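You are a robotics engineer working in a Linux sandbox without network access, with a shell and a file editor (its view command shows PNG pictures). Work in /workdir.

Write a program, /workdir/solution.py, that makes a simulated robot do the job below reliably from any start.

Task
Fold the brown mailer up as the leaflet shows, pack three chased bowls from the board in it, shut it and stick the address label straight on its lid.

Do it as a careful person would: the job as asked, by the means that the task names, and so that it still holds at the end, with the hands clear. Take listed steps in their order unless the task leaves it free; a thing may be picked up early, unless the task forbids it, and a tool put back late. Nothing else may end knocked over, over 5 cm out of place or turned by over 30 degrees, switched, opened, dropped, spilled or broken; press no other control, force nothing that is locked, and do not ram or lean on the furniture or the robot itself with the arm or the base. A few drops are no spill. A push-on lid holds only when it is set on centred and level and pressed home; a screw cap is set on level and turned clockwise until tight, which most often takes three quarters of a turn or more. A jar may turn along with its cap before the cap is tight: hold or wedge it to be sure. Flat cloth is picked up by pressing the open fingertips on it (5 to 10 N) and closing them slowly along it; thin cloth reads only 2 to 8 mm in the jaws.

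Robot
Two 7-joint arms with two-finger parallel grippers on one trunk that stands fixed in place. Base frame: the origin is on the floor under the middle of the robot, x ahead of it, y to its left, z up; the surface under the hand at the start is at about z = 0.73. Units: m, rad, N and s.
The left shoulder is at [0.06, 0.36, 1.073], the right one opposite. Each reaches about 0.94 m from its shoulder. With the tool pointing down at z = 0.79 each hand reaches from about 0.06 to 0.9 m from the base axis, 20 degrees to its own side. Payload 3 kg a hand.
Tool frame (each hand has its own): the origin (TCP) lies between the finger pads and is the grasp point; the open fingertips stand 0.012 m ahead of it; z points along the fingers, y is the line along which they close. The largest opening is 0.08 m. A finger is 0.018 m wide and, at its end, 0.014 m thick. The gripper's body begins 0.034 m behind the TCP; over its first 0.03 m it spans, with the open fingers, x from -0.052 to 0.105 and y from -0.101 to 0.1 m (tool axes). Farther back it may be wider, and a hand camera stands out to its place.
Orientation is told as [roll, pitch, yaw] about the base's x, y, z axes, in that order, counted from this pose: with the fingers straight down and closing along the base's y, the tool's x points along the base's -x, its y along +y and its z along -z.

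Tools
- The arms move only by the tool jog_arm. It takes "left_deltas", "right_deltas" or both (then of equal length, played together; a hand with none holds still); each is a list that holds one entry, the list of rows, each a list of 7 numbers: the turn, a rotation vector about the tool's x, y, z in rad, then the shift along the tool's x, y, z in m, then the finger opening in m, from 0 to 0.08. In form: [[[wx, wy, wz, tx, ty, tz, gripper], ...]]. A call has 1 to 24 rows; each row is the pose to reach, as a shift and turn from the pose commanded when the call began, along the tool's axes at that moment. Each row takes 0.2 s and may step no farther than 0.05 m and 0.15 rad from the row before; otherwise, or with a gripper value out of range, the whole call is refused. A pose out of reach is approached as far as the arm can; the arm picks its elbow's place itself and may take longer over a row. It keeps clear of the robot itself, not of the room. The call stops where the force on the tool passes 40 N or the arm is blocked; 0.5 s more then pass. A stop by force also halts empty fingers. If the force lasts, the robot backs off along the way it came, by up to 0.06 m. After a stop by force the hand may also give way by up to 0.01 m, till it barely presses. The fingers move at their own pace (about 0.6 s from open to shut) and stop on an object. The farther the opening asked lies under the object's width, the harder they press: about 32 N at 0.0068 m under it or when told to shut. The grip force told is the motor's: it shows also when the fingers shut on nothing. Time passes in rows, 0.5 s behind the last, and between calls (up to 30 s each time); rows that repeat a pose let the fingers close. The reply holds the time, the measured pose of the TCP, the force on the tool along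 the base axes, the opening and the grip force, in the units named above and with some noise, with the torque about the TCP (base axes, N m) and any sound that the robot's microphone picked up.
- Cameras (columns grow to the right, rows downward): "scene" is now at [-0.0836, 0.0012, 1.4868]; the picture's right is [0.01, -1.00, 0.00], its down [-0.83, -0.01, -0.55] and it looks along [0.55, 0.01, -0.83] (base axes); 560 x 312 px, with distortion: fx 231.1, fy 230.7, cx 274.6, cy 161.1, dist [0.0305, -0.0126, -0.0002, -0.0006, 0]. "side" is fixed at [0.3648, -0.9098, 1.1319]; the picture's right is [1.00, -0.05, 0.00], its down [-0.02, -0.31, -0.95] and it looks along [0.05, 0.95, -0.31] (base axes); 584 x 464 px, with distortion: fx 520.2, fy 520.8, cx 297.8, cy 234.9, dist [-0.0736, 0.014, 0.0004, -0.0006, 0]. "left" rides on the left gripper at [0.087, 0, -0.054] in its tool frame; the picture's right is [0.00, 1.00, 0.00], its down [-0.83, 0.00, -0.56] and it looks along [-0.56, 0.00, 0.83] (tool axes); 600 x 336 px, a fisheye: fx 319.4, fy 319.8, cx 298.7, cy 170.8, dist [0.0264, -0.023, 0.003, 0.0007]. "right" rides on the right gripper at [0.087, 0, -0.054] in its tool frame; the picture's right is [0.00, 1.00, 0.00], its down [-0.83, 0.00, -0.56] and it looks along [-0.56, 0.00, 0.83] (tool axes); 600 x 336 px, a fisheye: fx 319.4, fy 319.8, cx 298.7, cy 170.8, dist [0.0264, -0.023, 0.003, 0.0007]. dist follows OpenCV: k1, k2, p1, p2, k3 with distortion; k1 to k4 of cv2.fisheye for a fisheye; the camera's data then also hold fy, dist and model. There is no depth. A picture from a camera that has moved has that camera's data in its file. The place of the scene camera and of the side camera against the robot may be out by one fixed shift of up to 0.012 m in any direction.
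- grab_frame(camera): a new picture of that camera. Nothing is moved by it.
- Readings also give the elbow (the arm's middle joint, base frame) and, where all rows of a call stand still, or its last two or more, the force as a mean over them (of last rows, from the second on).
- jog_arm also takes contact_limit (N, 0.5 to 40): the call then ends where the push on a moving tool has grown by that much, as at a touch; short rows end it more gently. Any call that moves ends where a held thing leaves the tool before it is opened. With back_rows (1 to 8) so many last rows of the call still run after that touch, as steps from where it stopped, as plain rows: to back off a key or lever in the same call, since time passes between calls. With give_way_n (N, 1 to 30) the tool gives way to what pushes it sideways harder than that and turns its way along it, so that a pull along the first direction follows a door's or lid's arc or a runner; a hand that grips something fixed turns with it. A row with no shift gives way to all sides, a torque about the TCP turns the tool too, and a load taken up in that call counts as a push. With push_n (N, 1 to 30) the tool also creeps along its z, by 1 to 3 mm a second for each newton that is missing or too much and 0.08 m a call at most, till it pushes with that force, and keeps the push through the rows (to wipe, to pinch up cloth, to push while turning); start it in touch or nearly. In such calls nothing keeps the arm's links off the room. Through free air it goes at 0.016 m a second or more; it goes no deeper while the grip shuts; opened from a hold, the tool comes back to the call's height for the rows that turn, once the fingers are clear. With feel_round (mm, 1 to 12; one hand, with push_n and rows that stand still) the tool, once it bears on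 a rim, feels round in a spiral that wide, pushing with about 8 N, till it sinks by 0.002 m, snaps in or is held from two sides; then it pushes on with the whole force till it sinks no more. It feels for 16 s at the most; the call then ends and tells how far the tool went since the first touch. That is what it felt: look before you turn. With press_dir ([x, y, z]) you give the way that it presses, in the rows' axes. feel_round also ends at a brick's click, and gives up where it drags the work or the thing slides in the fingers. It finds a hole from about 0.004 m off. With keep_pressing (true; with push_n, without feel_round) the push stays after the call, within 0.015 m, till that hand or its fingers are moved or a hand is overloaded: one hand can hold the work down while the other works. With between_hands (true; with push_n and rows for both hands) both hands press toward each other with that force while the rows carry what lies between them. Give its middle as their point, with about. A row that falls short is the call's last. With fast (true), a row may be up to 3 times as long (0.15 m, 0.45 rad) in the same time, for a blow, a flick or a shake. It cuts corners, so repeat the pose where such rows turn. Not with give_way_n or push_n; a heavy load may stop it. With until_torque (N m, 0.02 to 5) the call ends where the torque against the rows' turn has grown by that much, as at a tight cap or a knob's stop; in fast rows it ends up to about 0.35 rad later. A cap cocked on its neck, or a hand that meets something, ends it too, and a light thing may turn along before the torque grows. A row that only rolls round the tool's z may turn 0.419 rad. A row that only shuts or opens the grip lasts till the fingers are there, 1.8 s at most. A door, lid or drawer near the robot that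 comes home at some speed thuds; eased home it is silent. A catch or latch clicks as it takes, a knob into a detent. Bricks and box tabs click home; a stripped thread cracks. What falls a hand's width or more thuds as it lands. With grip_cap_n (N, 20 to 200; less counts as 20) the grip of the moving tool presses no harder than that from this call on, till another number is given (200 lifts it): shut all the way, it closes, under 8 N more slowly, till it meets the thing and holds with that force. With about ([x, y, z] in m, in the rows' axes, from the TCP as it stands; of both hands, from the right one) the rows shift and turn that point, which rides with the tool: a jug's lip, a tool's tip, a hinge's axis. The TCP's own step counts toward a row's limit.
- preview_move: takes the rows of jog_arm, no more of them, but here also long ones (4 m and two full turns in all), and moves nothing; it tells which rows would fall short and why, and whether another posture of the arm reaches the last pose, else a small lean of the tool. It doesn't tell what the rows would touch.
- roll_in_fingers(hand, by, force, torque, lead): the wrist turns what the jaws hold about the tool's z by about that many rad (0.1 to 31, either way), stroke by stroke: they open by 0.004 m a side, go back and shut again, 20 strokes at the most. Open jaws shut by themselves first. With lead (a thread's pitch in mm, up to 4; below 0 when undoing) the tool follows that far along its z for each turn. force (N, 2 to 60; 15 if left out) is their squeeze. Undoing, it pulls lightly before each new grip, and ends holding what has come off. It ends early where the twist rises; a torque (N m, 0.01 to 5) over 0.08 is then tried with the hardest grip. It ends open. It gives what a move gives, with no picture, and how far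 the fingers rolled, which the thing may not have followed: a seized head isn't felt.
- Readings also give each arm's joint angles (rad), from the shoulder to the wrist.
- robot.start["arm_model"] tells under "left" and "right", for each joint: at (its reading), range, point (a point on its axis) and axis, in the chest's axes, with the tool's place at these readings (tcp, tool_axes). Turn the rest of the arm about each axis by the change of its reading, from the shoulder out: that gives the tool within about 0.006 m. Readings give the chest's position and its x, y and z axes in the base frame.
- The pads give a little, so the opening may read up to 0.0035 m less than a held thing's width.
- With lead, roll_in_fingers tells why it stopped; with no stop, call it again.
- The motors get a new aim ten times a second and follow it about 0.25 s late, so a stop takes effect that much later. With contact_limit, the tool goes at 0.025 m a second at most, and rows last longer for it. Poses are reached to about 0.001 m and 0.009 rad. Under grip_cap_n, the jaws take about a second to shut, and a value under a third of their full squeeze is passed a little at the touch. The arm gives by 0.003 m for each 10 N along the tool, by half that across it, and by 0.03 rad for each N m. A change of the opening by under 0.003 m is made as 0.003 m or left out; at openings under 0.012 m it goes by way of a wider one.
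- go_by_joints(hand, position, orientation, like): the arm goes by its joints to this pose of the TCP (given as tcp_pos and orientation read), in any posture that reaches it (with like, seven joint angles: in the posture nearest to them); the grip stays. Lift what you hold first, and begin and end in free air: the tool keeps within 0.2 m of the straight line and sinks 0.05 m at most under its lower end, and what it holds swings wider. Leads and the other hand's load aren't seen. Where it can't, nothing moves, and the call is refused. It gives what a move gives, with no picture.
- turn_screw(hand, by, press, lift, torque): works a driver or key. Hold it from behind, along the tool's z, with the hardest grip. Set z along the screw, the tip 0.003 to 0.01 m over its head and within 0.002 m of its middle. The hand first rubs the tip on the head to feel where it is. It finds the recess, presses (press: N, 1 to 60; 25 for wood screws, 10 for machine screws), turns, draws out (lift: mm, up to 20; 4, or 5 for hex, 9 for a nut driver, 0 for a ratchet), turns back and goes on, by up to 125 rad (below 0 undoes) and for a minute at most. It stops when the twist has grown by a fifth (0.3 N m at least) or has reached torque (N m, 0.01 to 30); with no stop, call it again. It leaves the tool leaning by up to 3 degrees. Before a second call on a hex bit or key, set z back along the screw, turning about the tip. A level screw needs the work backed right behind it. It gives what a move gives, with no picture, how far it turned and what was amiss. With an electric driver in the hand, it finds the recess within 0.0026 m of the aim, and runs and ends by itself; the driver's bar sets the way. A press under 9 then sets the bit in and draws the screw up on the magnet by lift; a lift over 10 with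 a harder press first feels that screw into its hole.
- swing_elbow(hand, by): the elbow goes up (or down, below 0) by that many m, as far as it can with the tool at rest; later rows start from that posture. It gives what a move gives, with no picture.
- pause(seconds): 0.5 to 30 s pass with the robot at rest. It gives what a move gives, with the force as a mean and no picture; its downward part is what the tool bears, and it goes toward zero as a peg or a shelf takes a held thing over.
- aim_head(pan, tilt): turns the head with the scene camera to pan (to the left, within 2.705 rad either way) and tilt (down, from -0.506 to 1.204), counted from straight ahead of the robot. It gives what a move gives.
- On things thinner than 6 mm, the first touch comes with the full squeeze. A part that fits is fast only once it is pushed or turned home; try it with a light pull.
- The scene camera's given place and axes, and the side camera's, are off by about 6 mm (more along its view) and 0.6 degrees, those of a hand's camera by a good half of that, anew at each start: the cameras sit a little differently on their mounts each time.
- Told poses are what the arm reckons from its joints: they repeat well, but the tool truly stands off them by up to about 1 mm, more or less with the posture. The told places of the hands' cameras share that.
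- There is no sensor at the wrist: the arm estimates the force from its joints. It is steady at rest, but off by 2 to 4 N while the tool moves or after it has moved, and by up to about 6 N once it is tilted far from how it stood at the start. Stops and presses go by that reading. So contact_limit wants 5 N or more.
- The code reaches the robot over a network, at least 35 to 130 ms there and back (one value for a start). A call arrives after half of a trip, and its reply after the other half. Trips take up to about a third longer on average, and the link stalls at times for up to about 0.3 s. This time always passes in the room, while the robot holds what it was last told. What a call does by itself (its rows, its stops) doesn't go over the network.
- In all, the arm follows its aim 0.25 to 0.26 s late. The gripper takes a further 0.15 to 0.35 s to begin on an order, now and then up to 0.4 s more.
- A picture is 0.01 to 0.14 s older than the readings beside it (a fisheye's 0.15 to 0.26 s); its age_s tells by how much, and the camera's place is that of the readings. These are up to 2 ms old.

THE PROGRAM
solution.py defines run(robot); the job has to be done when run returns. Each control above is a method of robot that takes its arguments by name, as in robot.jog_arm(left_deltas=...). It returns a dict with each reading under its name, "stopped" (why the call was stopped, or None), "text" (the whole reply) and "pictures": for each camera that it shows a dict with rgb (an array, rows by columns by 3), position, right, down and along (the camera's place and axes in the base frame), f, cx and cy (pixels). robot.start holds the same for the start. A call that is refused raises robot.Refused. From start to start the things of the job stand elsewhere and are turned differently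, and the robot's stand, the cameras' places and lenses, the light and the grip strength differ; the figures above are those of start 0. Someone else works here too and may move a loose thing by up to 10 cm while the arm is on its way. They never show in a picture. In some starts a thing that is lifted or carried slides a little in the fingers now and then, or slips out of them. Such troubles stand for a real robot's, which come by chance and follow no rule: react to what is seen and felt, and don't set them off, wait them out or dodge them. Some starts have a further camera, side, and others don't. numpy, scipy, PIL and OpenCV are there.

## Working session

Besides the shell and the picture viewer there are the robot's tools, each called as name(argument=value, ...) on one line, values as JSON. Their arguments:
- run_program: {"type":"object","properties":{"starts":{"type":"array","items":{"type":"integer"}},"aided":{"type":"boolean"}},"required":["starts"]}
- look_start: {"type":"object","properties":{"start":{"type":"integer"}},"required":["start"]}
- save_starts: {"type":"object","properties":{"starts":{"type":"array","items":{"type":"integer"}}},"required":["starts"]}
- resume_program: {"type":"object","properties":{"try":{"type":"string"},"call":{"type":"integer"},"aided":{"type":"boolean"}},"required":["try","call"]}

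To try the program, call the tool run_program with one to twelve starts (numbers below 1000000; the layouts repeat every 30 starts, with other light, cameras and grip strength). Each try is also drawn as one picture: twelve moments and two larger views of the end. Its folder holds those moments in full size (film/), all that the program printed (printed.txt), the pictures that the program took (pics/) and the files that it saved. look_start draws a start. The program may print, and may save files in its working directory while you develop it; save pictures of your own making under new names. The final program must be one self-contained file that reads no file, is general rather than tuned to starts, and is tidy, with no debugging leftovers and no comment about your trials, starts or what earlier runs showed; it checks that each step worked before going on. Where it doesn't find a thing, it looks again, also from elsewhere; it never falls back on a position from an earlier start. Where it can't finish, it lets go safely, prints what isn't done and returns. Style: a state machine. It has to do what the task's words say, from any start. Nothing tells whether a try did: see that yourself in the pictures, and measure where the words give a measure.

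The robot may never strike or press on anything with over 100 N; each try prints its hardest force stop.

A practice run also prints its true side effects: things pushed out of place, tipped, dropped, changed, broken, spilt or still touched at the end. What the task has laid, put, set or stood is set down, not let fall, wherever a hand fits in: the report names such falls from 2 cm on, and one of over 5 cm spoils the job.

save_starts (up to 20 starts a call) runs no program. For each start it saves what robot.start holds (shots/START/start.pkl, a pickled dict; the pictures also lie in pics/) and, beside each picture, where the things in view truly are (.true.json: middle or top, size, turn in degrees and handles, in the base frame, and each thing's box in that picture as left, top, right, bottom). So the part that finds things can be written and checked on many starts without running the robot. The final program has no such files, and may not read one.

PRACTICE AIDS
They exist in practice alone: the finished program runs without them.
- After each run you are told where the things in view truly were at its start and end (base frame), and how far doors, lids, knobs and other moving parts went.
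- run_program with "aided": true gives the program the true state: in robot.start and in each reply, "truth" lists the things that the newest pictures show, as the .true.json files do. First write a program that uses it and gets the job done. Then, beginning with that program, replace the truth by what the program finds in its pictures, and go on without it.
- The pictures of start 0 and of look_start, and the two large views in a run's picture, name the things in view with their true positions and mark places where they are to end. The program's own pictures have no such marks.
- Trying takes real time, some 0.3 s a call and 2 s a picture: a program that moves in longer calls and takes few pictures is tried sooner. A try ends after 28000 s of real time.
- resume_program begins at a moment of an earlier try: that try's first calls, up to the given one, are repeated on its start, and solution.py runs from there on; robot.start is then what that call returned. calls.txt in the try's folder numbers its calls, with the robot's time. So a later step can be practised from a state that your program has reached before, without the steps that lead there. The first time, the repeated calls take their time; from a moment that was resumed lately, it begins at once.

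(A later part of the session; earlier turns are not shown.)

```bash
cd /workdir; for n in 8 9 20 21 17; do echo "--- $n"; dev/o 086_start$n 150 | grep -v "attempt 1$" | awk '/Trouble|!!|attempt/{p=1} {a[NR]=$0} END{for(i=1;i<=NR;i++){if(a[i]~/Trouble|!!|attempt/||a[i+1]~/Trouble|!!|attempt/||a[i-1]~/Trouble/)print a[i]}}' | uniq | head -26; done
```

```text
--- 8
   <28 t423> M=1,498,0 d=5,-1,-1 e=0,-0,0 q1.2 F=89 B=90 LO=89(90) LT=90(70) LI=90(108)
roll the left side in, attempt 2
   <31 t479> M=3,497,0 d=1,-1,-1 e=-0,0,0 q1.2 F=89 B=87 LO=51(51) LT=56(48) LI=56(65)
roll the left side in, attempt 3
   <32 t492> M=1,496,1 d=-1,-1,1 e=-3,0,1 q1.1 LI=56(65) RBE=0(-9)
   !! stopped in row 10 (left hand): the force on the tool passed its limit at 44 N 
   !! stopped in row 7 (left hand): the force on the tool passed its limit at 44 N 
   !! stopped in row 8 (left hand): the force on the tool passed its limit at 49 N 
   !! stopped in row 8 (left hand): the force on the tool passed its limit at 48 N 
Trouble: stopped in row 8 (left hand): the force on the tool passed its limit at 48 N 
   !! stopped in row 3 (left hand): the force on the tool passed its limit at 45 N 
   !! stopped in row 3 (left hand): the force on the tool passed its limit at 47 N 
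--- 9
   <17 t197> M=11,508,0 d=0,-1,0 e=-1,-0,0 q1.4 F=89(88) B=22
   !! stopped in row 8 (left hand): OVER t=213 lift_back:8
Trouble: stopped in row 8 (left hand): the force on the tool passed its limit at 40 N 
   <19 t231> M=9,504,1 d=-1,-3,1 e=-2,-1,-0 q0.8 B=0
lift the back wall, attempt 2
   !! stopped in row 6 (right hand): the force on the tool passed its limit at 46 N 
Trouble: stopped in row 6 (right hand): the force on the tool passed its limit at 46 N 
   <21 t265> M=10,502,0 d=0,-3,-0 e=-1,-0,0 q1.3 B=21
lift the back wall, attempt 3
   <32 t514> M=-0,528,0 d=0,-0,-0 e=-0,-0,0 q0.9 F=90 B=86 LO=50(51) LT=90(50) LI=90(63)
roll the left side in, attempt 2
   <33 t528> M=-1,527,0 d=-1,-1,0 e=-2,-0,0 q0.7 LI=90(63) RBE=0(-10)
   !! stopped in row 11 (left hand): the force on the tool passed its limit at 44 N 
   !! stopped in row 7 (left hand): the force on the tool passed its limit at 45 N 
   !! stopped in row 8 (left hand): the force on the tool passed its limit at 42 N 
   !! stopped in row 7 (left hand): the force on the tool passed its limit at 43 N 
Trouble: stopped in row 7 (left hand): the force on the tool passed its limit at 43 N 
   !! stopped in row 3 (left hand): the force on the tool passed its limit at 45 N 
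   !! stopped in row 7 (left hand): the force on the tool passed its limit at 41 N 
   <35 t583> M=4,527,0 d=5,-0,-0 e=-2,-0,0 q0.9 F=90 B=88 LO=46(45) LT=42(74) LI=42(3)
roll the left side in, attempt 3
   <36 t596> M=4,525,1 d=0,-2,1 e=-4,-0,0 q0.9 LI=42(3) RBE=0(-10)
   !! stopped in row 11 (left hand): the force on the tool passed its limit at 47 N 
   !! stopped in row 7 (left hand): the force on the tool passed its limit at 41 N 
   !! stopped in row 7 (left hand): the force on the tool passed its limit at 46 N 
   !! stopped in row 8 (left hand): the force on the tool passed its limit at 45 N 
--- 20
   <28 t435> M=-24,501,0 d=-0,0,-0 e=0,-1,0 q1.2 F=88 B=91 LO=89(90) LT=90(70) LI=90(108)
roll the left side in, attempt 2
   <31 t495> M=-22,499,0 d=1,-1,-0 e=-0,-1,0 q1.1 F=89 B=88 LO=51(52) LT=56(48) LI=56(65)
roll the left side in, attempt 3
   <32 t506> M=-23,499,0 d=-1,-1,0 e=-1,-1,0 q1.1 LI=56(65) RBE=0(-10)
   !! stopped in row 11 (left hand): the force on the tool passed its limit at 47 N 
   !! stopped in row 7 (left hand): the force on the tool passed its limit at 44 N 
   !! stopped in row 7 (left hand): the force on the tool passed its limit at 42 N 
Trouble: stopped in row 7 (left hand): the force on the tool passed its limit at 42 N 
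   !! stopped in row 3 (left hand): the force on the tool passed its limit at 44 N 
   !! stopped in row 8 (left hand): the force on the tool passed its limit at 41 N 
--- 21
   <30 t435> M=-51,582,-1 d=4,-1,-1 e=2,1,-0 q0.9 F=88 B=87 LO=50(51) LT=83(50) LI=83(62)
roll the left side in, attempt 2
   <31 t448> M=-53,581,-2 d=-2,-1,-1 e=2,1,-1 q0.8 LI=83(62) RBE=0(-8)
   !! stopped in row 11 (left hand): the force on the tool passed its limit at 47 N 
   !! stopped in row 8 (left hand): the force on the tool passed its limit at 42 N 
   !! stopped in row 8 (left hand): the force on the tool passed its limit at 46 N 
   !! stopped in row 8 (left hand): the force on the tool passed its limit at 42 N 
Trouble: stopped in row 8 (left hand): the force on the tool passed its limit at 42 N 
   !! stopped in row 3 (left hand): the force on the tool passed its limit at 48 N 
   !! stopped in row 8 (left hand): the force on the tool passed its limit at 44 N 
   <33 t501> M=-48,578,-2 d=4,-3,-0 e=0,1,-1 q0.9 F=89 B=86 LO=47(46) LT=43(76) LI=43(5)
roll the left side in, attempt 3
   <34 t513> M=-50,577,-2 d=-2,-1,-0 e=-0,1,-0 q0.8 LI=43(5) RBE=0(-8)
   !! stopped in row 11 (left hand): the force on the tool passed its limit at 46 N 
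   !! stopped in row 8 (left hand): the force on the tool passed its limit at 45 N 
   !! stopped in row 8 (left hand): the force on the tool passed its limit at 48 N 
   !! stopped in row 8 (left hand): the force on the tool passed its limit at 46 N 
Trouble: stopped in row 8 (left hand): the force on the tool passed its limit at 46 N 
   !! stopped in row 3 (left hand): the force on the tool passed its limit at 44 N 
--- 17
   <9 t40> M=21,433,-20 d=-0,0,-0 e=-0,0,-0 q1.5
   !! stopped in row 5 (right hand): OVER t=49 slide:7<bring_to_edge:10
Trouble: stopped in row 5 (right hand): the force on the tool passed its limit at 40 N 
   <11 t66> M=21,435,-20 d=-0,1,1 e=-1,-1,0 q1.5 F=0(0) LFE=2(0) RFE=0(0)
lift the front wall, attempt 2
   <19 t224> M=1,479,-1 d=1,-1,-1 e=-0,1,0 q1.4 F=90(89) B=22
   !! stopped in row 8 (right hand): OVER t=239 lift_back:8
Trouble: stopped in row 8 (right hand): the force on the tool passed its limit at 40 N 
   <21 t256> M=2,476,0 d=1,-3,1 e=0,-1,0 q0.8 B=0
lift the back wall, attempt 2
   !! stopped in row 6 (right hand): OVER t=271 lift_back:8
Trouble: stopped in row 6 (right hand): the force on the tool passed its limit at 40 N 
   <23 t289> M=2,472,1 d=0,-4,1 e=-1,-2,-0 q0.9 B=0
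lift the back wall, attempt 3
   !! stopped in row 7 (right hand): the force on the tool passed its limit at 49 N 
Trouble: stopped in row 7 (right hand): the force on the tool passed its limit at 49 N 
   !! stopped in row 3 (right hand): the force on the tool passed its limit at 55 N 
   !! stopped in row 9 (right hand): the force on the tool passed its limit at 46 N 
   !! stopped in row 10 (right hand): the force on the tool passed its limit at 47 N 
   !! stopped in row 10 (right hand): the force on the tool passed its limit at 42 N 
Trouble: stopped in row 10 (right hand): the force on the tool passed its limit at 42 N 
   <25 t330> M=3,470,1 d=1,-2,-0 e=-1,-3,-0 q0.8 B=0
```

View /workdir/runs/086_start2/film.png

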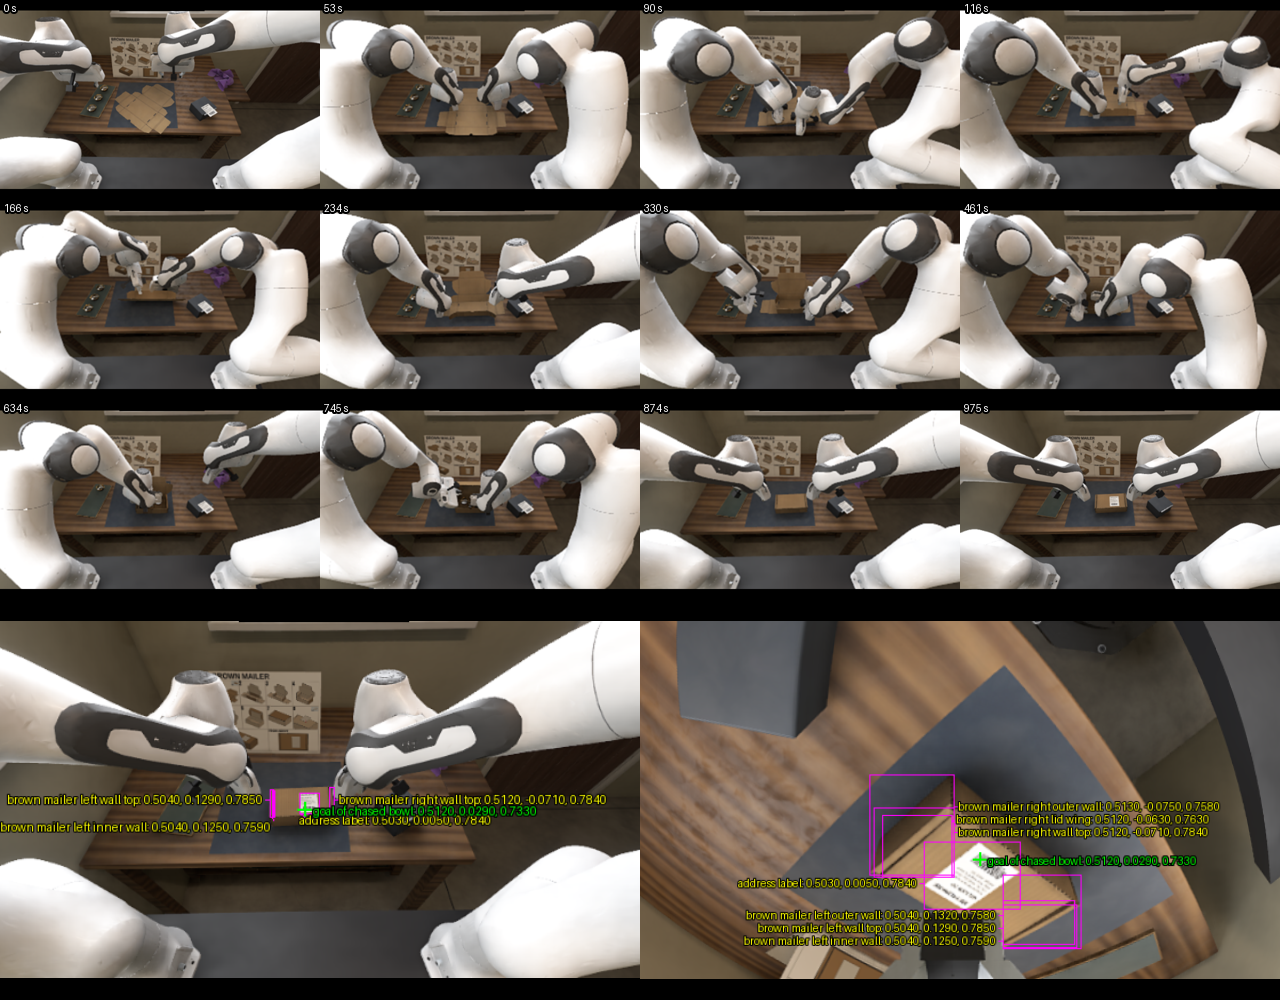

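```bash
cd /workdir; wc -l src/*.py solution.py; cat src/e_job.py
```

```text
   168 src/a_geo.py
   272 src/b_arms.py
   196 src/c_moves.py
    77 src/d_layout.py
   199 src/d_scene.py
   200 src/d_view.py
   731 src/e_job.py
  1955 solution.py
  3798 total


# ---------------------------------------------------------------- the job

SAFE_HEIGHT = 235.0             # fingertips this high pass over the upright lid
BOWL_PLACES = [((34, -2), (56, 26)), ((-34, -2), (-56, 26)), ((0, -11), None)]    # set down at, pushed on to
TRIES = 3

State = namedtuple("State", "name action creases is_done")


def ears(side):
    return [part(side, "back ear"), part(side, "front ear")]


class Job:
    def __init__(self, robot):
        self.arms = Arms(robot)
        self.scene = Scene(self.arms)
        self.angles = self.scene.angles
        self.go, self.travel = self.arms.go, self.arms.travel
        self.work, self.wait = self.arms.work, self.arms.wait
        self.troubles = (Failed, robot.Refused)
        self.holding, self.latched = set(), set()
        self.attempt, self.berth, self.labelled = 0, None, False

    # ---- the state machine

    def states(self):
        """In the leaflet's order: what each state does, which creases it moves and how to tell that it worked."""
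        def past(angle, *creases):
            return lambda: all(self.angles[name] > angle for name in creases)

        def side_states(side):
            outer, top, inner = (part(side, name) for name in SIDE_CHAIN)
            walls = ["front", "back"] * (side == LEFT)
            return [
                State(f"fold the {HAND[side]} ears in", lambda: self.fold_ears(side), walls + ears(side), past(55, *ears(side))),
                State(f"raise the {HAND[side]} side", lambda: self.raise_side(side), walls + [outer], past(25, outer)),
                State(f"roll the {HAND[side]} side in", lambda: self.fold_side(side), walls + [outer, (top, inner)],
                      lambda: side in self.latched and past(78, outer, top)()),
            ]

        def wing_state(side):
            wing = part(side, "wing")
            return State(f"fold the {wing}", lambda: self.fold_wing(side), [wing], past(78, wing))

        front = ["front", part(LEFT, "front ear"), part(RIGHT, "front ear")]
        return [
            State("find the things", self.survey, [], lambda: self.scene.loose),
            State("lift the front wall", self.lift_front, front, lambda: self.holding or past(38, "front")()),
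            State("crease the front wall", self.crease_front, front, past(88, "front")),
            State("start the back crease", self.crease_back, ["back", "front"], past(12, "back")),
            State("lift the back wall", self.lift_back, ["back"], past(33, "back")),
            State("crease the back wall", self.push_back_over, ["back", "front"], past(76, "back")),
            *side_states(LEFT),
            *side_states(RIGHT),
            State("pack the bowls", self.pack, [], lambda: len(self.scene.packed) >= 3),
            State("fold the tuck flap", self.fold_tuck, ["tuck"], past(55, "tuck")),
            wing_state(LEFT),
            wing_state(RIGHT),
            State("bend the lid forward", self.bend_lid, ["lid"], past(30, "lid")),
            State("shut the lid", self.shut, ["lid"], past(85, "lid")),
            State("stick the label on", self.stick_label, ["lid"], lambda: self.labelled),
        ]

    def run(self):
        states = self.states()
        while states and self.attempt < TRIES:
            if self.carry_out(states[0]):
                states, self.attempt = states[1:], 0
            else:
                self.attempt += 1
        if states:
            print("Not done:", "; ".join(state.name for state in states))
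        self.withdraw()

    def carry_out(self, state):
        """One attempt at a state, followed by a look at what came of it."""
        print(f"{state.name}, attempt {self.attempt + 1}")
        if not (self.succeeds(self.square_up) and self.succeeds(state.action)):
            self.withdraw()
        if (self.scene.loose or self.scene.packed) and not self.succeeds(self.look, *state.creases):
            self.withdraw()
            return False
        return state.is_done()

    def succeeds(self, action, *arguments):
        try:
            action(*arguments)
        except self.troubles as trouble:
            print(f"Trouble: {trouble}")
            return False
        return True

    def withdraw(self):
        """Backs out of the last stroke, lets go of what the hands hold or press and takes them up out of the work."""
        def lift(side):
            hand = self.arms[side]
            if side in self.holding or hand.opening < hand.width - 0.5:
                self.work({side: [hand.pose, min(hand.width + 20, 80)]}, GENTLE)
            if hand.pose.p[2] < SAFE_HEIGHT - 20:
                back = hand.pose @ Pose((0, 0, -50))
                self.go({side: [back, back.shifted(0, 0, max(SAFE_HEIGHT - back.p[2], 0))]}, 15)

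        self.succeeds(self.arms.retrace)
        for side in sorted(HAND, key=lambda side: (side in self.holding, -self.arms[side].pose.p[2])):
            self.succeeds(lift, side)
        self.holding.clear()

    # ---- getting about

    @property
    def box(self):
        return self.scene.box

    def at(self, point, R):
        return self.box @ place(point, R)

    def outward(self, pose, side, x, y, z):
        """The pose shifted along the mailer's axes, x toward this side."""
        return pose.shifted(*self.box.R @ (side * x, y, z))

    def perch(self, side):
        """Where a hand waits and looks at the mailer from."""
        x, y, _ = clear_of_shoulder(side, self.box.p + (side * 160, -110, 0))
        return place((x, y, SAFE_HEIGHT), attitude(side, np.degrees(np.arctan2(y - self.box.p[1] - 40, 160))))

    def rest(self, *sides):
        for side in sides:
            self.travel(side, self.perch(side))

    def look(self, *creases):
        """Looks at the mailer with the hands that do not hold it."""
        sides = [side for side in (RIGHT, LEFT) if side not in self.holding]
        self.rest(*sides)
        self.scene.follow(self.scene.views(*sides), creases)

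    def survey(self):
        self.go({side: [80, place((side * (330 + 30 * self.attempt), 400, 300), attitude(side, -90))] for side in HAND})
        overview, views = self.scene.find_blank(0.9 - 0.1 * self.attempt), []
        x, y, _ = self.box((0, 40, 0))
        for heading, dx, dy, z in ((-90, 210 + 40 * self.attempt, -150, 270), (0, 150, -60, 200)):
            self.go({side: [place(clear_of_shoulder(side, (x + side * dx, y + dy, z)), attitude(side, heading))]
                     for side in HAND})
            views += self.scene.views(LEFT, RIGHT)
        self.rest(LEFT, RIGHT)
        self.scene.take_stock(overview, views + self.scene.views(LEFT, RIGHT))

    def station(self, y, left_room, right_room, behind=80):
        """A square place for the mailer at depth y, near the middle, with this room to either side."""
        low, high = self.scene.free_span(y - 80, y + behind)
        low, high = low + left_room, high - right_room
        return Pose((np.clip(0, low, high) if low < high else (low + high) / 2, y, 0))

    def depth(self, nearest, farthest):
        """The handiest depth for the mailer within these distances from the table's edge."""
        return np.clip(500, self.scene.edge + nearest, self.scene.edge + farthest)

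    # ---- moving and holding the mailer

    def slide(self, goal):
        """Slides the flat blank over the table between two fingertips, one in a notch on either side."""
        def hands(boxes, out, *heights):
            return {side: [0] + [in_notch(side, box, out, z) for box in boxes for z in heights] for side in HAND}

        self.go(hands([self.box], 8, 110))
        self.go(hands([self.box], 8, 12), 14)
        self.go(hands([self.box], 8, 1), GENTLE)
        self.work(hands([self.box], 0, 1), GENTLE)
        self.work(hands(self.scene.free_way(goal), 0, 1), 12)
        self.scene.box = goal
        self.go(hands([goal], 3, 1, 100), 20)
        self.look()

    def pinch_front(self, side, x, lean, elbow=0):
        pose = self.box @ front_pinch(side, x, 89, lean)
        self.travel(side, pose @ Pose((0, 0, -75)), elbow)
        self.go({side: [30, pose]}, 15)
        self.close_on(side, "front wall")
        self.angles["front"] = 89

    def close_on(self, side, panel):
        self.arms.seize(side, panel, 1, 11)
        self.holding.add(side)

    def carry(self, side, goal):
        """Draws the mailer to `goal` with the hand that holds it."""
        now = self.arms[side].aim
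        then = goal @ self.box.inverse() @ now
        self.work({side: [now.shifted(0, 0, 2), then.shifted(0, 0, 2), then]}, 15)
        self.scene.box = self.berth = goal

    def square_up(self):
        """Puts the open mailer back where it was last set down, if it has been knocked out of that place."""
        if not self.berth or self.holding or self.angles["front"] < 75 or self.angles["lid"] > 20:
            return
        if np.linalg.norm(self.berth.p - self.box.p) > 20 or abs(yaw_of(self.box)) > 6:
            side = LEFT if LEFT in self.latched or self.angles[part(LEFT, "outer")] < 15 else RIGHT
            self.pinch_front(side, *FRONT_HOLDS[side])
            self.carry(side, self.berth)
            self.let_go(side)
            self.look()

    def bear_down(self, side, by):
        self.work({side: [self.arms[side].aim.shifted(0, 0, -by)]}, 2)

    def let_go(self, side, opening=30):
        self.work({side: [self.arms[side].pose]}, 2)
        self.arms.grip(side, opening)
        self.holding.discard(side)
        self.go({side: [self.arms[side].aim @ Pose((0, 0, -65))]}, 30)

    def pin(self, side, pose, opening, elbow=0):
        """Presses the card on the table with the fingertips at `pose`."""
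        self.travel(side, pose.shifted(0, 0, 80), elbow)
        self.go({side: [opening, pose.shifted(0, 0, 16)]}, 20)
        self.work({side: [pose]}, GENTLE)
        self.bear_down(side, np.clip((16 - self.arms[side].force[2]) / 2.5, -2, 3))

    def hold_wall(self, side):
        pose = self.at((side * 99.8, -42, 32), attitude(side, -90))
        self.travel(side, pose.shifted(0, 0, 80))
        self.go({side: [40, pose]}, 16)
        self.arms.seize(side, "side wall", 6, 14)
        self.bear_down(side, 4)

    # ---- front and back wall

    def bring_to_edge(self):
        """Squares the blank with its front wall over the table's edge, where a finger gets under it.
        It has some play between the fingers, so each further slide aims past the goal by what was missing."""
        edge = self.scene.edge
        least, most = 13, np.clip(edge - ROBOT_FRONT - 5, 21, 35)
        aim = goal = self.station(edge + HALF_DEPTH + FRONT_HEIGHT - (least + most) / 2, 232, 232)
        for _ in range(2 * TRIES):
            overhang = edge - self.box(wall_point("front", LIFTER_X, FRONT_HEIGHT, 0))[1]
            if least <= overhang <= most and abs(self.box.p[0] - goal.p[0]) < 15 and abs(yaw_of(self.box)) < 5:
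                return
            self.slide(aim)
            x, y, _ = aim.p + np.clip(goal.p - self.box.p, -6, 6)
            aim = flat(x, y, yaw_of(aim) - np.clip(yaw_of(self.box), -2, 2))
        raise Failed("the blank does not slide into place")

    def lift_front(self):
        """Lifts the front wall by its overhanging edge, and closes the right hand on it once it is upright."""
        def closing(opening):
            return [opening, self.box @ front_lift(92, opening)]

        first = self.angles["front"]
        if first < 25:
            self.bring_to_edge()
        holder = self.box @ place((-52, 68, 1), turn(EX, -3.5) @ attitude(LEFT, 0, 20), (0, 42, TIP))
        start = self.box @ front_lift(first, gap=6 + first / 5)
        self.travel(RIGHT, start.shifted(30, max(360 - start.p[1], 0), 80), 30)
        self.pin(LEFT, holder, 80)
        self.go({RIGHT: [80, start.shifted(0, 0, 22)]}, 20)
        self.go({RIGHT: [start]}, GENTLE)
        if self.arms[RIGHT].pose.p[2] > start.p[2] + 3:
            raise Failed("the finger does not get past the table's edge")
        self.work({RIGHT: [self.box @ front_lift(first)]}, 2)
        self.work({RIGHT: [self.box @ front_lift(angle) for angle in steps(first, 92, 6)]
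                   + [item for opening in steps(80, 12, 14) for item in closing(opening)]})
        self.arms.ease(LEFT)
        self.close_on(RIGHT, "front wall")
        self.go({LEFT: [self.outward(holder, LEFT, 30, 0, 90)]}, 30)
        self.work({RIGHT: [self.box @ front_pinch(RIGHT, LIFTER_X, 90, LIFTER_LEAN, 37)]}, GENTLE)
        self.angles["front"] = 90

    def stand_front_up(self):
        """Takes the slanting front wall between the right fingers, which set it upright as they close."""
        def astride(share):
            return self.box @ front_pinch(RIGHT, LIFTER_X, 90, LIFTER_LEAN, 37).shifted(0, share * (rear + fore) / 2, 0)

        angle = self.angles["front"]
        rear, fore = 16 - 24 * cos(angle) / sin(angle), -16 - FRONT_HEIGHT * cos(angle)
        self.travel(RIGHT, astride(1).shifted(0, 0, 70))
        self.go({RIGHT: [rear - fore, astride(1)]}, 15)
        self.work({RIGHT: [item for share in steps(1, 0, 0.2)
                           for item in (12 + share * (rear - fore - 12), astride(share))]})
        self.close_on(RIGHT, "front wall")

    def crease_front(self):
        """Leans the front wall over in the right hand; the left then presses it further by its edge,
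        so that it springs back to square."""
        def presser(angle, bearing=4.0):
            return (self.box @ front_press(angle)).shifted(0, 0, -bearing)

        deepest, hand = 153 + 3 * self.attempt, self.arms[LEFT]
        if not self.holding:
            self.stand_front_up()
        self.carry(RIGHT, self.station(self.depth(75, 165), 232, 232, 220))
        self.angles["front"] = 90
        self.look()
        upright = self.box.inverse() @ self.arms[RIGHT].pose
        self.work({RIGHT: [self.box @ hinge(vec(0, -HALF_DEPTH, MID), -EX, angle) @ upright for angle in steps(0, 28, 4)]})
        self.travel(LEFT, presser(114, -50))
        self.go({LEFT: [0, presser(114, -10)]}, 10)
        self.work({LEFT: [presser(114, 6)]}, GENTLE)
        self.let_go(RIGHT)
        self.work({LEFT: [presser(angle) for angle in steps(114, deepest, 5)]}, 5)
        for _ in range(3):
            self.wait(1)
            self.bear_down(LEFT, np.clip(hand.pose.p[2] - presser(deepest, 0).p[2], -3, 4))
        self.wait(3)
        self.work({LEFT: [presser(angle, 1) for angle in steps(deepest, 110, 6)]}, 6)
        self.go({LEFT: [presser(98, -10), presser(95, -50)]}, 12)
        self.angles.update({"front": springs_back_to(deepest), **{part(side, "front ear"): -34 for side in HAND}})

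    def crease_back(self):
        """Tips the base up about the pinned back wall; let down again, it lifts the lid off the table."""
< truncated lines 322-427 >
...({side: pusher(deepest, last, 12)}, 14)
        self.angles[part(side, name)] = springs_back_to(deepest - 8)
        self.go({side: [self.outward(self.arms[side].aim, side, *way_out)]}, 30)

    def raise_side(self, side):
        """The holding hand tips the mailer back, so that a finger gets under the side and raises it."""
        def lifter(first, last, size):
            return [self.box @ side_lift(side, angle) for angle in steps(first, last, size)]

        self.hold_front(-side)
        holder, start = self.arms[-side].aim, self.box @ side_lift(side, 0, 24)
        tipped = [self.box @ tipping(angle) @ self.box.inverse() @ holder.shifted(0, 0, min(angle, 5))
                  for angle in range(0, 25, 3)]
        self.travel(side, self.outward(start, side, 35, -20, 90))
        self.go({side: [0, self.outward(start, side, 14, 0, 40)]})
        self.work({-side: tipped}, 8)
        self.go({side: [self.outward(start, side, 14, 0, 0), start]}, 12)
        self.work({-side: tipped[-2::-1],
                   side: [self.box @ side_lift(side, 20 * share, 24 * (1 - share)) for share in steps(0, 1, 1 / 8)]}, 5)
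        self.work({side: lifter(20, 50, 6) + lifter(50, 92, 6)}, 10)
        self.wait(2)
        self.work({side: lifter(92, 52, 10) + lifter(52, 38, 14)}, 20)
        self.angles[part(side, "outer")] = 40
        self.go({side: [self.outward(self.arms[side].aim, side, 22, 0, 50)]}, 20)

    def hold_lid(self, side):
        """Holds the back wall square, and the mailer down, by the end of the tuck flap."""
        first, now = self.angles["back"], self.arms[side].aim
        pose = self.box @ lid_pinch(side, first)
        above = pose @ Pose((0, 0, -45))
        self.go({side: [70, now.shifted(0, 0, above.p[2] - now.p[2]), above, pose]}, 30)
        self.close_on(side, "tuck flap")
        self.work({side: [(self.box @ lid_pinch(side, angle)).shifted(0, 0, -4)
                          for angle in (first, *steps(first, 93, 3))]}, 4)
        self.angles["back"] = 92

    def roll_side(self, side):
        """Rolls the inner wall over the ears, squeezes it against the outer one and presses its tabs home."""
        def astride(x, z, opening=56):
            return self.box @ straddle(side, x, z, opening)

        def raised(angle):
            x, _, z = side_point(side, (angle, 0, 0), 111.3)[0]
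            return astride(side * x + 14, z - 17)

        def bent(angle):
            x, _, z = side_point(side, (90, angle, 0), WALL_HEIGHT + np.interp(angle, (0, 90), (40, 46)))[0]
            return astride(side * x + 14, z)

        def on_top(z):
            return self.at((side * 99.5, -5, z), attitude(side, -90))

        if self.angles[part(side, "top")] < 25:
            stroke = [raised(38), *map(raised, steps(38, 90, 6)), *map(bent, steps(0, 92, 8))]
        else:
            stroke = [astride(95, 85), astride(95, 62), bent(92)]
        self.travel(side, stroke[0].shifted(0, 0, 70))
        self.go({side: [56, stroke[0]]}, 16)
        self.work({side: stroke[1:]}, 8)
        self.wait(2)
        self.work({side: [astride(64, 42), 42, astride(63, 40, 42), astride(63, 13, 42)]}, 4)
        for opening in (30, 20, 12):
            self.work({side: [opening, astride(105 - opening, 13, opening)]}, GENTLE)
            self.wait(0.5)
        self.work({side: [astride(94, 2, 12)]}, GENTLE)
        self.arms.grip(side, 0)
        self.wait(1)
        self.work({side: [astride(94, 13, 12)]}, GENTLE)
        self.arms.grip(side, 26)
        self.angles.update({part(side, name): 90 for name in ("front ear", "back ear", *SIDE_CHAIN)})
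        self.go({side: [astride(94, 72, 12)]}, 20)
        self.go({side: [0, on_top(68)]})
        self.wait(0.5)
        self.work({side: [on_top(56)]}, 4)
        self.work({side: [on_top(44)]}, 2)
        self.wait(1)
        self.work({side: [on_top(56)]}, GENTLE)
        self.go({side: [on_top(100)]}, 20)

    # ---- the bowls

    def pack(self):
        self.travel(RIGHT, place((320, self.box.p[1], SAFE_HEIGHT), attitude(RIGHT, -45)))
        if self.attempt:
            self.look_into_box()
        for _ in range(3 - len(self.scene.packed)):
            count = len(self.scene.packed)
            self.pack_bowl(*BOWL_PLACES[count])
            self.look_into_box()
            if len(self.scene.packed) <= count:
                raise Failed("the bowl is not in the mailer")

    def look_into_box(self):
        self.travel(LEFT, self.at((0, -30, 120), attitude(LEFT, -90)))
        views = self.scene.views(LEFT, RIGHT)
        self.scene.follow(views, [])
        self.scene.find_packed_bowls(views[0])
        self.go({LEFT: [self.at((-260, -40, 150), attitude(LEFT, -90))]})

    def find_bowl(self):
        """Brings the open left hand over the nearest loose bowl, and returns the middle of its rim."""
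        R = attitude(LEFT, -90)
        lookouts = [self.scene.board((0, y, 220)) for y in (-60, 90)] + [self.box((-200, -40, 220))]
        bowl = None
        for _ in range(8):
            if not self.scene.loose and not lookouts:
                break
            if bowl is not None and not is_apart(bowl, self.scene.loose):
                target = min(self.scene.loose, key=lambda other: np.linalg.norm(other - bowl))
                if height < 100:
                    return target
                bowl, height = target, 75
                self.go({LEFT: [upright_or_leaning(LEFT, (*bowl[:2], height + TIP))]})
            else:
                bowl, height = min(self.scene.loose, key=lambda p: p[1], default=None), 150
                point = lookouts.pop(0) if bowl is None else (bowl[0], bowl[1] - 20, height)
                self.travel(LEFT, place(clear_of_shoulder(LEFT, point), R))
                self.arms.grip(LEFT, 80)
            self.scene.find_loose_bowls(*self.scene.views(LEFT))
        raise Failed("no loose bowl is to be seen")

    def pack_bowl(self, spot, corner):
        R = attitude(LEFT, -90)

        def inside(x, y, z):
            return self.at((x, y, z), R)

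        def above(z):
            return upright_or_leaning(LEFT, (*bowl[:2], z + TIP))

        bowl = self.find_bowl()
        self.go({LEFT: [above(55), above(bowl[2] - 11)]}, 15)
        self.arms.seize(LEFT, "bowl", 46, 58)
        self.scene.loose = [other for other in self.scene.loose if other is not bowl]
        x, y = spot
        abreast = place((min(bowl[0], self.box.p[0] - 240), self.box((0, y, 0))[1], 54), R)
        self.work({LEFT: [above(54), abreast, inside(-160, y, 54), inside(-150, y, 80), inside(x, y, 80),
                          inside(x, y, 22)]}, 35, bears=())
        self.work({LEFT: [inside(x, y, 13)]}, GENTLE)
        self.arms.grip(LEFT, 62)
        self.go({LEFT: [inside(x, y, 45)]}, 20)
        if corner:
            self.go({LEFT: [24, inside(x, y, 46), inside(x, y - 40, 45), inside(x, y - 40, 14)]}, 15)
            self.work({LEFT: [inside(x, y - 30, 14), inside(corner[0], corner[1] - 33, 14)]}, 6)
            self.go({LEFT: [inside(corner[0], corner[1] - 40, 14)]}, 6)
        self.go({LEFT: [inside(x, -30, 100), 80, inside(0, -30, 120)]})

    # ---- tuck flap, wings and lid

    def fold_tuck(self):
        def pinched(first, last, size):
            return [self.box @ tuck_pinch(angle) for angle in steps(first, last, size)]

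        self.hold_wall(RIGHT)
        pose = self.box @ tuck_pinch(0)
        self.travel(LEFT, pose.shifted(0, 0, 60))
        self.go({LEFT: [40, pose]}, 15)
        self.arms.seize(LEFT, "tuck flap", 1, 11)
        self.work({LEFT: pinched(0, 62, 4)})
        self.wait(3)
        self.work({LEFT: pinched(62, 31, 6)})
        self.angles["tuck"] = 33
        self.arms.grip(LEFT, 30)
        self.go({LEFT: [self.arms[LEFT].aim @ Pose((0, 0, -45))]})
        start, end = self.box @ tuck_push(18), self.box @ tuck_push(125)
        self.go({LEFT: [start.shifted(0, 0, 35), start]})
        self.work({LEFT: [self.box @ tuck_push(angle) for angle in steps(18, 125, 6)]}, 6)
        self.wait(5)
        self.work({LEFT: [80, end.shifted(0, -16, 0)]}, GENTLE)
        self.angles["tuck"] = springs_back_to(125)
        self.go({LEFT: [end.shifted(0, -18, 80)]}, 20)
        self.rest(LEFT)
        self.let_go(RIGHT, 40)

    def fold_wing(self, side):
        def pusher(first, last, size):
            return [self.box @ wing_push(side, angle) for angle in steps(first, last, size)]

        start = self.box @ wing_push(side, -12)
        self.travel(side, self.outward(start, side, 80, -20, 90))
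        self.hold_wall(-side)
        self.go({side: [0, self.outward(start, side, 40, 0, 20), start]}, 25)
        self.work({side: pusher(-12, 164, 8)}, 8)
        self.wait(6)
        self.work({side: pusher(164, 80, 12)}, 12)
        self.angles[part(side, "wing")] = 88
        self.go({side: [self.outward(self.arms[side].aim, side, 90, -30, 50)]})
        self.let_go(-side, 40)

    def bend_lid(self):
        def drawn(first, last):
            return [self.box @ lid_draw(angle) for angle in steps(first, last, 3)]

        first = self.angles["lid"]
        start = self.box @ lid_draw(first)
        self.travel(RIGHT, start.shifted(0, 0, 70))
        self.go({RIGHT: [0, start.shifted(0, 0, 18)]}, 10)
        self.work({RIGHT: [start]}, GENTLE)
        self.work({RIGHT: drawn(first, 78)}, 6)
        self.wait(3)
        self.work({RIGHT: drawn(78, 45)}, 8)
        self.angles["lid"] = springs_back_to(78)
        self.go({RIGHT: [self.arms[RIGHT].aim.shifted(0, 0, 60)]}, 12)

    def shut(self):
        def astride(states):
            poses = [lid_straddle(*state) for state in states]
            return [item for opening, pose in poses for item in (opening, self.box @ pose)]

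        tuck = self.angles["tuck"]
        opening, start = astride([(60, tuck)])
        home = astride([(90, 114, 1)])[1]
        stop = self.box @ backstop()
        behind = self.outward(stop, LEFT, 0, 22, 0)
        self.travel(LEFT, self.outward(behind, LEFT, 130, 0, 130), 25)
        self.go({LEFT: [80, self.outward(behind, LEFT, 20, 10, 70), behind]}, 25)
        self.work({LEFT: [stop]}, GENTLE)
        self.travel(RIGHT, self.outward(start, RIGHT, 20, -15, 90))
        self.go({RIGHT: [opening, start.shifted(0, 0, 50)]}, 15)
        self.work({RIGHT: [start]}, 4)
        self.work({RIGHT: astride((60, angle) for angle in steps(tuck, 118, 4))}, GENTLE)
        self.wait(0.5)
        self.work({RIGHT: astride((angle, 179 - angle) for angle in steps(60, 70, 2))}, GENTLE)
        self.work({RIGHT: astride([(72, 114, 0.25), (74, 114, 0.45)])}, GENTLE)
        self.go({LEFT: [behind, self.outward(behind, LEFT, 30, 25, 30), self.outward(behind, LEFT, 170, 10, 60)]}, 25)
        self.work({RIGHT: astride((angle, 114, min((angle - 70) / 8, 1)) for angle in steps(74, 90, 2))}, GENTLE)
        self.bear_down(RIGHT, 7)
        self.wait(3)
        self.work({RIGHT: [home]}, GENTLE)
        self.angles["lid"] = 90
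        self.go({RIGHT: [home.shifted(0, 0, 70)]}, 12)

    # ---- the label

    def stick_label(self):
        def room(way):
            wrist = (self.scene.label @ label_pinch(way, -56, 59))(WRIST)
            return min(np.linalg.norm(wrist - SHOULDER), ROOMY)

        label = self.label_on_lid() if self.attempt else None
        if not label:
            way = max(HAND, key=room)
            self.take_label(way)
            self.lay_label(way)
            self.look("lid")
            label = self.label_on_lid()
        if not label:
            raise Failed("the label is not on the lid")
        self.press_label(label)
        self.labelled = True

    def travel_sideways(self, way, pose):
        self.travel(RIGHT, pose, wrist=(1.5 * way, 1.3, -0.7 * way))

    def take_label(self, way):
        """Peels the label off its feeder. If it is gone from there it may cling to a finger, so they shut all the same."""
        self.travel(RIGHT, place(clear_of_shoulder(RIGHT, self.scene.label((-40, -20, 130))), attitude(RIGHT, -60)))
        label = self.scene.find_label(self.scene.views(RIGHT), self.scene.label, (120, 120))
        if not label:
            return self.arms.grip(RIGHT, 0)
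        self.scene.set_label(label)
        pinch = label @ label_pinch(way, -26, 4)
        before = pinch.shifted(*label.R @ (0, -30, 30))
        self.travel_sideways(way, before.shifted(0, 0, 40))
        self.go({RIGHT: [44, before]}, 15)
        self.go({RIGHT: [pinch]}, 8)
        self.arms.grip(RIGHT, 0)
        self.work({RIGHT: [pinch.shifted(*label.R @ (0, -14, 70))]}, 5)

    def lay_label(self, way):
        """Sets the label's far edge on the lid and rolls it down from there, allowing for how it sits in the fingers.
        The left hand holds it down while the right one pulls free of the glue."""
        hand, seat = self.arms[RIGHT], held_label(way)
        aside = self.at((-200, 100, SAFE_HEIGHT), attitude(LEFT, 20))
        self.travel(LEFT, aside)
        self.travel_sideways(way, self.box @ label_lowered(way, LABEL_TOUCH + 40))
        self.travel(LEFT, self.at((-50, 150, 225), attitude(LEFT, 60)))
        self.go({RIGHT: [self.box @ label_lowered(way, LABEL_TOUCH + 15)]}, 10)
        views = self.scene.views(LEFT)
        self.scene.follow(views, [])
        held = self.scene.find_label(views, hand.pose @ seat, (18, 18))
        if not held:
            raise Failed("the label is not in the fingers")
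        slip = (hand.pose @ seat).inverse() @ held
        regrip = seat @ flat(slip.p[0], 0, yaw_of(slip)).inverse() @ seat.inverse()
        heights = steps(LABEL_TOUCH + 15, 15, 3)
        self.work({RIGHT: [self.box @ label_lowered(way, height) @ regrip for height in heights]}, GENTLE)
        holder = self.box @ label_holder()
        self.go({LEFT: [12, self.outward(holder, LEFT, 0, 50, 90), holder.shifted(0, 0, 20)]}, 25)
        self.work({LEFT: [holder.shifted(0, 0, -5)]}, GENTLE)
        self.work({RIGHT: [10, hand.aim @ Pose((0, 5 * way, 0))]}, GENTLE)
        self.wait(1)
        self.work({RIGHT: [self.outward(hand.aim, RIGHT, 0, -45, 0)]}, GENTLE)
        self.arms.ease(LEFT)
        self.go({LEFT: [holder.shifted(0, 0, 20), self.outward(holder, LEFT, 60, 70, 110)]}, 25)
        self.go({RIGHT: [self.outward(hand.aim, RIGHT, 0, -10, 90)]}, 15)
        self.travel(LEFT, aside)

    def label_on_lid(self):
        return self.scene.find_label(self.scene.views(LEFT, RIGHT), self.box @ Pose((0, 0, RIM - 2)), (66, 24))

    def press_label(self, label):
        """Dabs the label down all over, from its stuck end on."""
        def tip(x, y, z):
            return label @ place((x, y, z), attitude(RIGHT, -90))

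        spots = [(x, y) for y in (30, 10, -10, -30) for x in (-15, 15)]
        self.travel(RIGHT, tip(*spots[0], 60))
        self.go({RIGHT: [0, tip(*spots[0], 12)]}, 15)
        self.work({RIGHT: [tip(*spot, z) for spot in spots for z in (8, -5, -5, -5, 8)]}, 5)
        self.go({RIGHT: [tip(*spots[-1], 60)]}, 20)


def run(robot):
    Job(robot).run()
```

```bash
cd /workdir; sed -n 320,430p src/e_job.py
```

```text
        self.wait(3)
        self.work({LEFT: tipped(60, 30)})
        self.arms.ease(RIGHT)
        self.go({RIGHT: [holder.shifted(10, 10, 42), holder.shifted(90, 10, 110)]}, 25)
        self.travel(RIGHT, self.at((270, 60, 200), attitude(RIGHT, 0)))
        self.work({LEFT: tipped(30, 0)})
        self.angles["back"] = 22
        self.carry(LEFT, self.station(self.depth(45, 165), 232, 232, 220))
        self.let_go(LEFT)

    def lift_back(self):
        def lifter(first, last):
            return [self.box @ back_lift(angle) for angle in steps(first, last, 6)]

        first, holder = self.angles["back"], self.at((-30, -22, -3), attitude(LEFT, -90, 8, -90))
        start = self.box @ back_lift(first - 3)
        self.travel(RIGHT, start.shifted(130, -20, 110))
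        self.pin(LEFT, holder, 70)
        self.go({RIGHT: [0, start.shifted(50, 0, 50), start]}, 25)
        self.work({RIGHT: lifter(first, 100)}, 20)
        self.wait(3)
        self.work({RIGHT: lifter(100, 40)}, 25)
        self.angles["back"] = 54
        self.arms.ease(LEFT)
        self.go({LEFT: [holder.shifted(0, 0, 80)], RIGHT: [self.arms[RIGHT].aim.shifted(150, -20, 60)]}, 25)

    def push_back_over(self):
        def pusher(first, last, *height):
            return [self.box @ back_push(angle, *height) for angle in steps(first, last, 5)]

        first, holder = self.angles["back"], self.at((-198, 0, -4), attitude(LEFT, 0))
        start = (self.box @ back_push(first, 215)).shifted(0, 10, -22)
        self.pin(LEFT, holder, 50)
        self.travel(RIGHT, self.outward(start, RIGHT, 170, -30, 50))
        self.go({RIGHT: [0, self.outward(start, RIGHT, 120, 0, 0), start]})
        self.work({RIGHT: pusher(first, 132)}, 20)
        self.work({RIGHT: [self.box @ back_push(132, 60), self.box @ back_push(134, 46)]}, 12)
        self.work({RIGHT: pusher(134, 158, 46)}, 4)
        self.wait(6)
        self.work({RIGHT: [self.box @ back_push(132, 46), self.box @ back_push(130)] + pusher(130, 78)}, 20)
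        self.angles["back"] = 86
        self.arms.ease(LEFT)
        self.go({RIGHT: [self.arms[RIGHT].aim.shifted(0, 10, 60)], LEFT: [holder.shifted(0, 0, 110)]})
        self.go({RIGHT: [self.at((200, 30, 260), attitude(RIGHT, -90))]})

    # ---- ears and side walls

    def hold_front(self, side):
        """Takes the mailer by its front wall to where there is room to work on its other side, and holds it there."""
        if side in self.holding:
            return
        self.pinch_front(side, *FRONT_HOLDS[side])
        self.carry(side, self.station(self.depth(65, 260), *((240, 232) if side == RIGHT else (120, 326))))
        self.bear_down(side, 6)
        self.look()

    def fold_ears(self, side):
        self.hold_front(-side)
        if self.angles[part(side, "back ear")] <= 55:
            self.fold_ear(side, "back ear", back_ear_push, (-23, 136, 66), [(50, -5, 120), (18, 0, 50)], (20, -10, 70))
        if self.angles[part(side, "front ear")] <= 55:
            self.fold_ear(side, "front ear", front_ear_push, (-45, 145, 72), [(0, 0, 70)], (25, -10, 70))

    def fold_side(self, side):
        if side == RIGHT:
            self.hold_front(LEFT)
        else:
            if self.holding:
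                self.let_go(RIGHT)
                self.scene.follow(self.scene.views(LEFT), ["back"])
            self.hold_lid(RIGHT)
            self.look()
        clicks = self.arms.clicks
        self.roll_side(side)
        if self.arms.clicks > clicks:
            self.latched.add(side)
        if side == RIGHT:
            self.bear_down(LEFT, -6)
            self.rest(RIGHT)
            self.carry(LEFT, self.station(self.depth(65, 260), 220, 240))
        self.let_go(-side)
        self.go({-side: [self.outward(self.arms[-side].aim, -side, 0, -50, 0)]})
        self.angles["back"] = self.angles["front"] = 90

    def fold_ear(self, side, name, push, stroke, way_in, way_out):
        def pusher(first, last, size):
            poses = [push(side, self.angles, angle) for angle in steps(first, last, size)]
            return [item for opening, pose in poses for item in (opening, self.box @ pose)]

        first, deepest, last = stroke
        opening, start = push(side, self.angles, first)
        start = self.box @ start
        way_in = [self.outward(start, side, *shift) for shift in way_in]
        self.travel(side, way_in[0], 22 if (side, name) == (RIGHT, "back ear") else 0)
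        self.go({side: [opening, *way_in, start]}, 20)
        self.work({side: pusher(first, deepest, 10)}, 10)
        self.wait(3)
        self.work({side: pusher(deepest, last, 12)}, 14)
        self.angles[part(side, name)] = springs_back_to(deepest - 8)
        self.go({side: [self.outward(self.arms[side].aim, side, *way_out)]}, 30)

    def raise_side(self, side):
        """The holding hand tips the mailer back, so that a finger gets under the side and raises it."""
        def lifter(first, last, size):
            return [self.box @ side_lift(side, angle) for angle in steps(first, last, size)]

        self.hold_front(-side)
        holder, start = self.arms[-side].aim, self.box @ side_lift(side, 0, 24)
        tipped = [self.box @ tipping(angle) @ self.box.inverse() @ holder.shifted(0, 0, min(angle, 5))
                  for angle in range(0, 25, 3)]
        self.travel(side, self.outward(start, side, 35, -20, 90))
```

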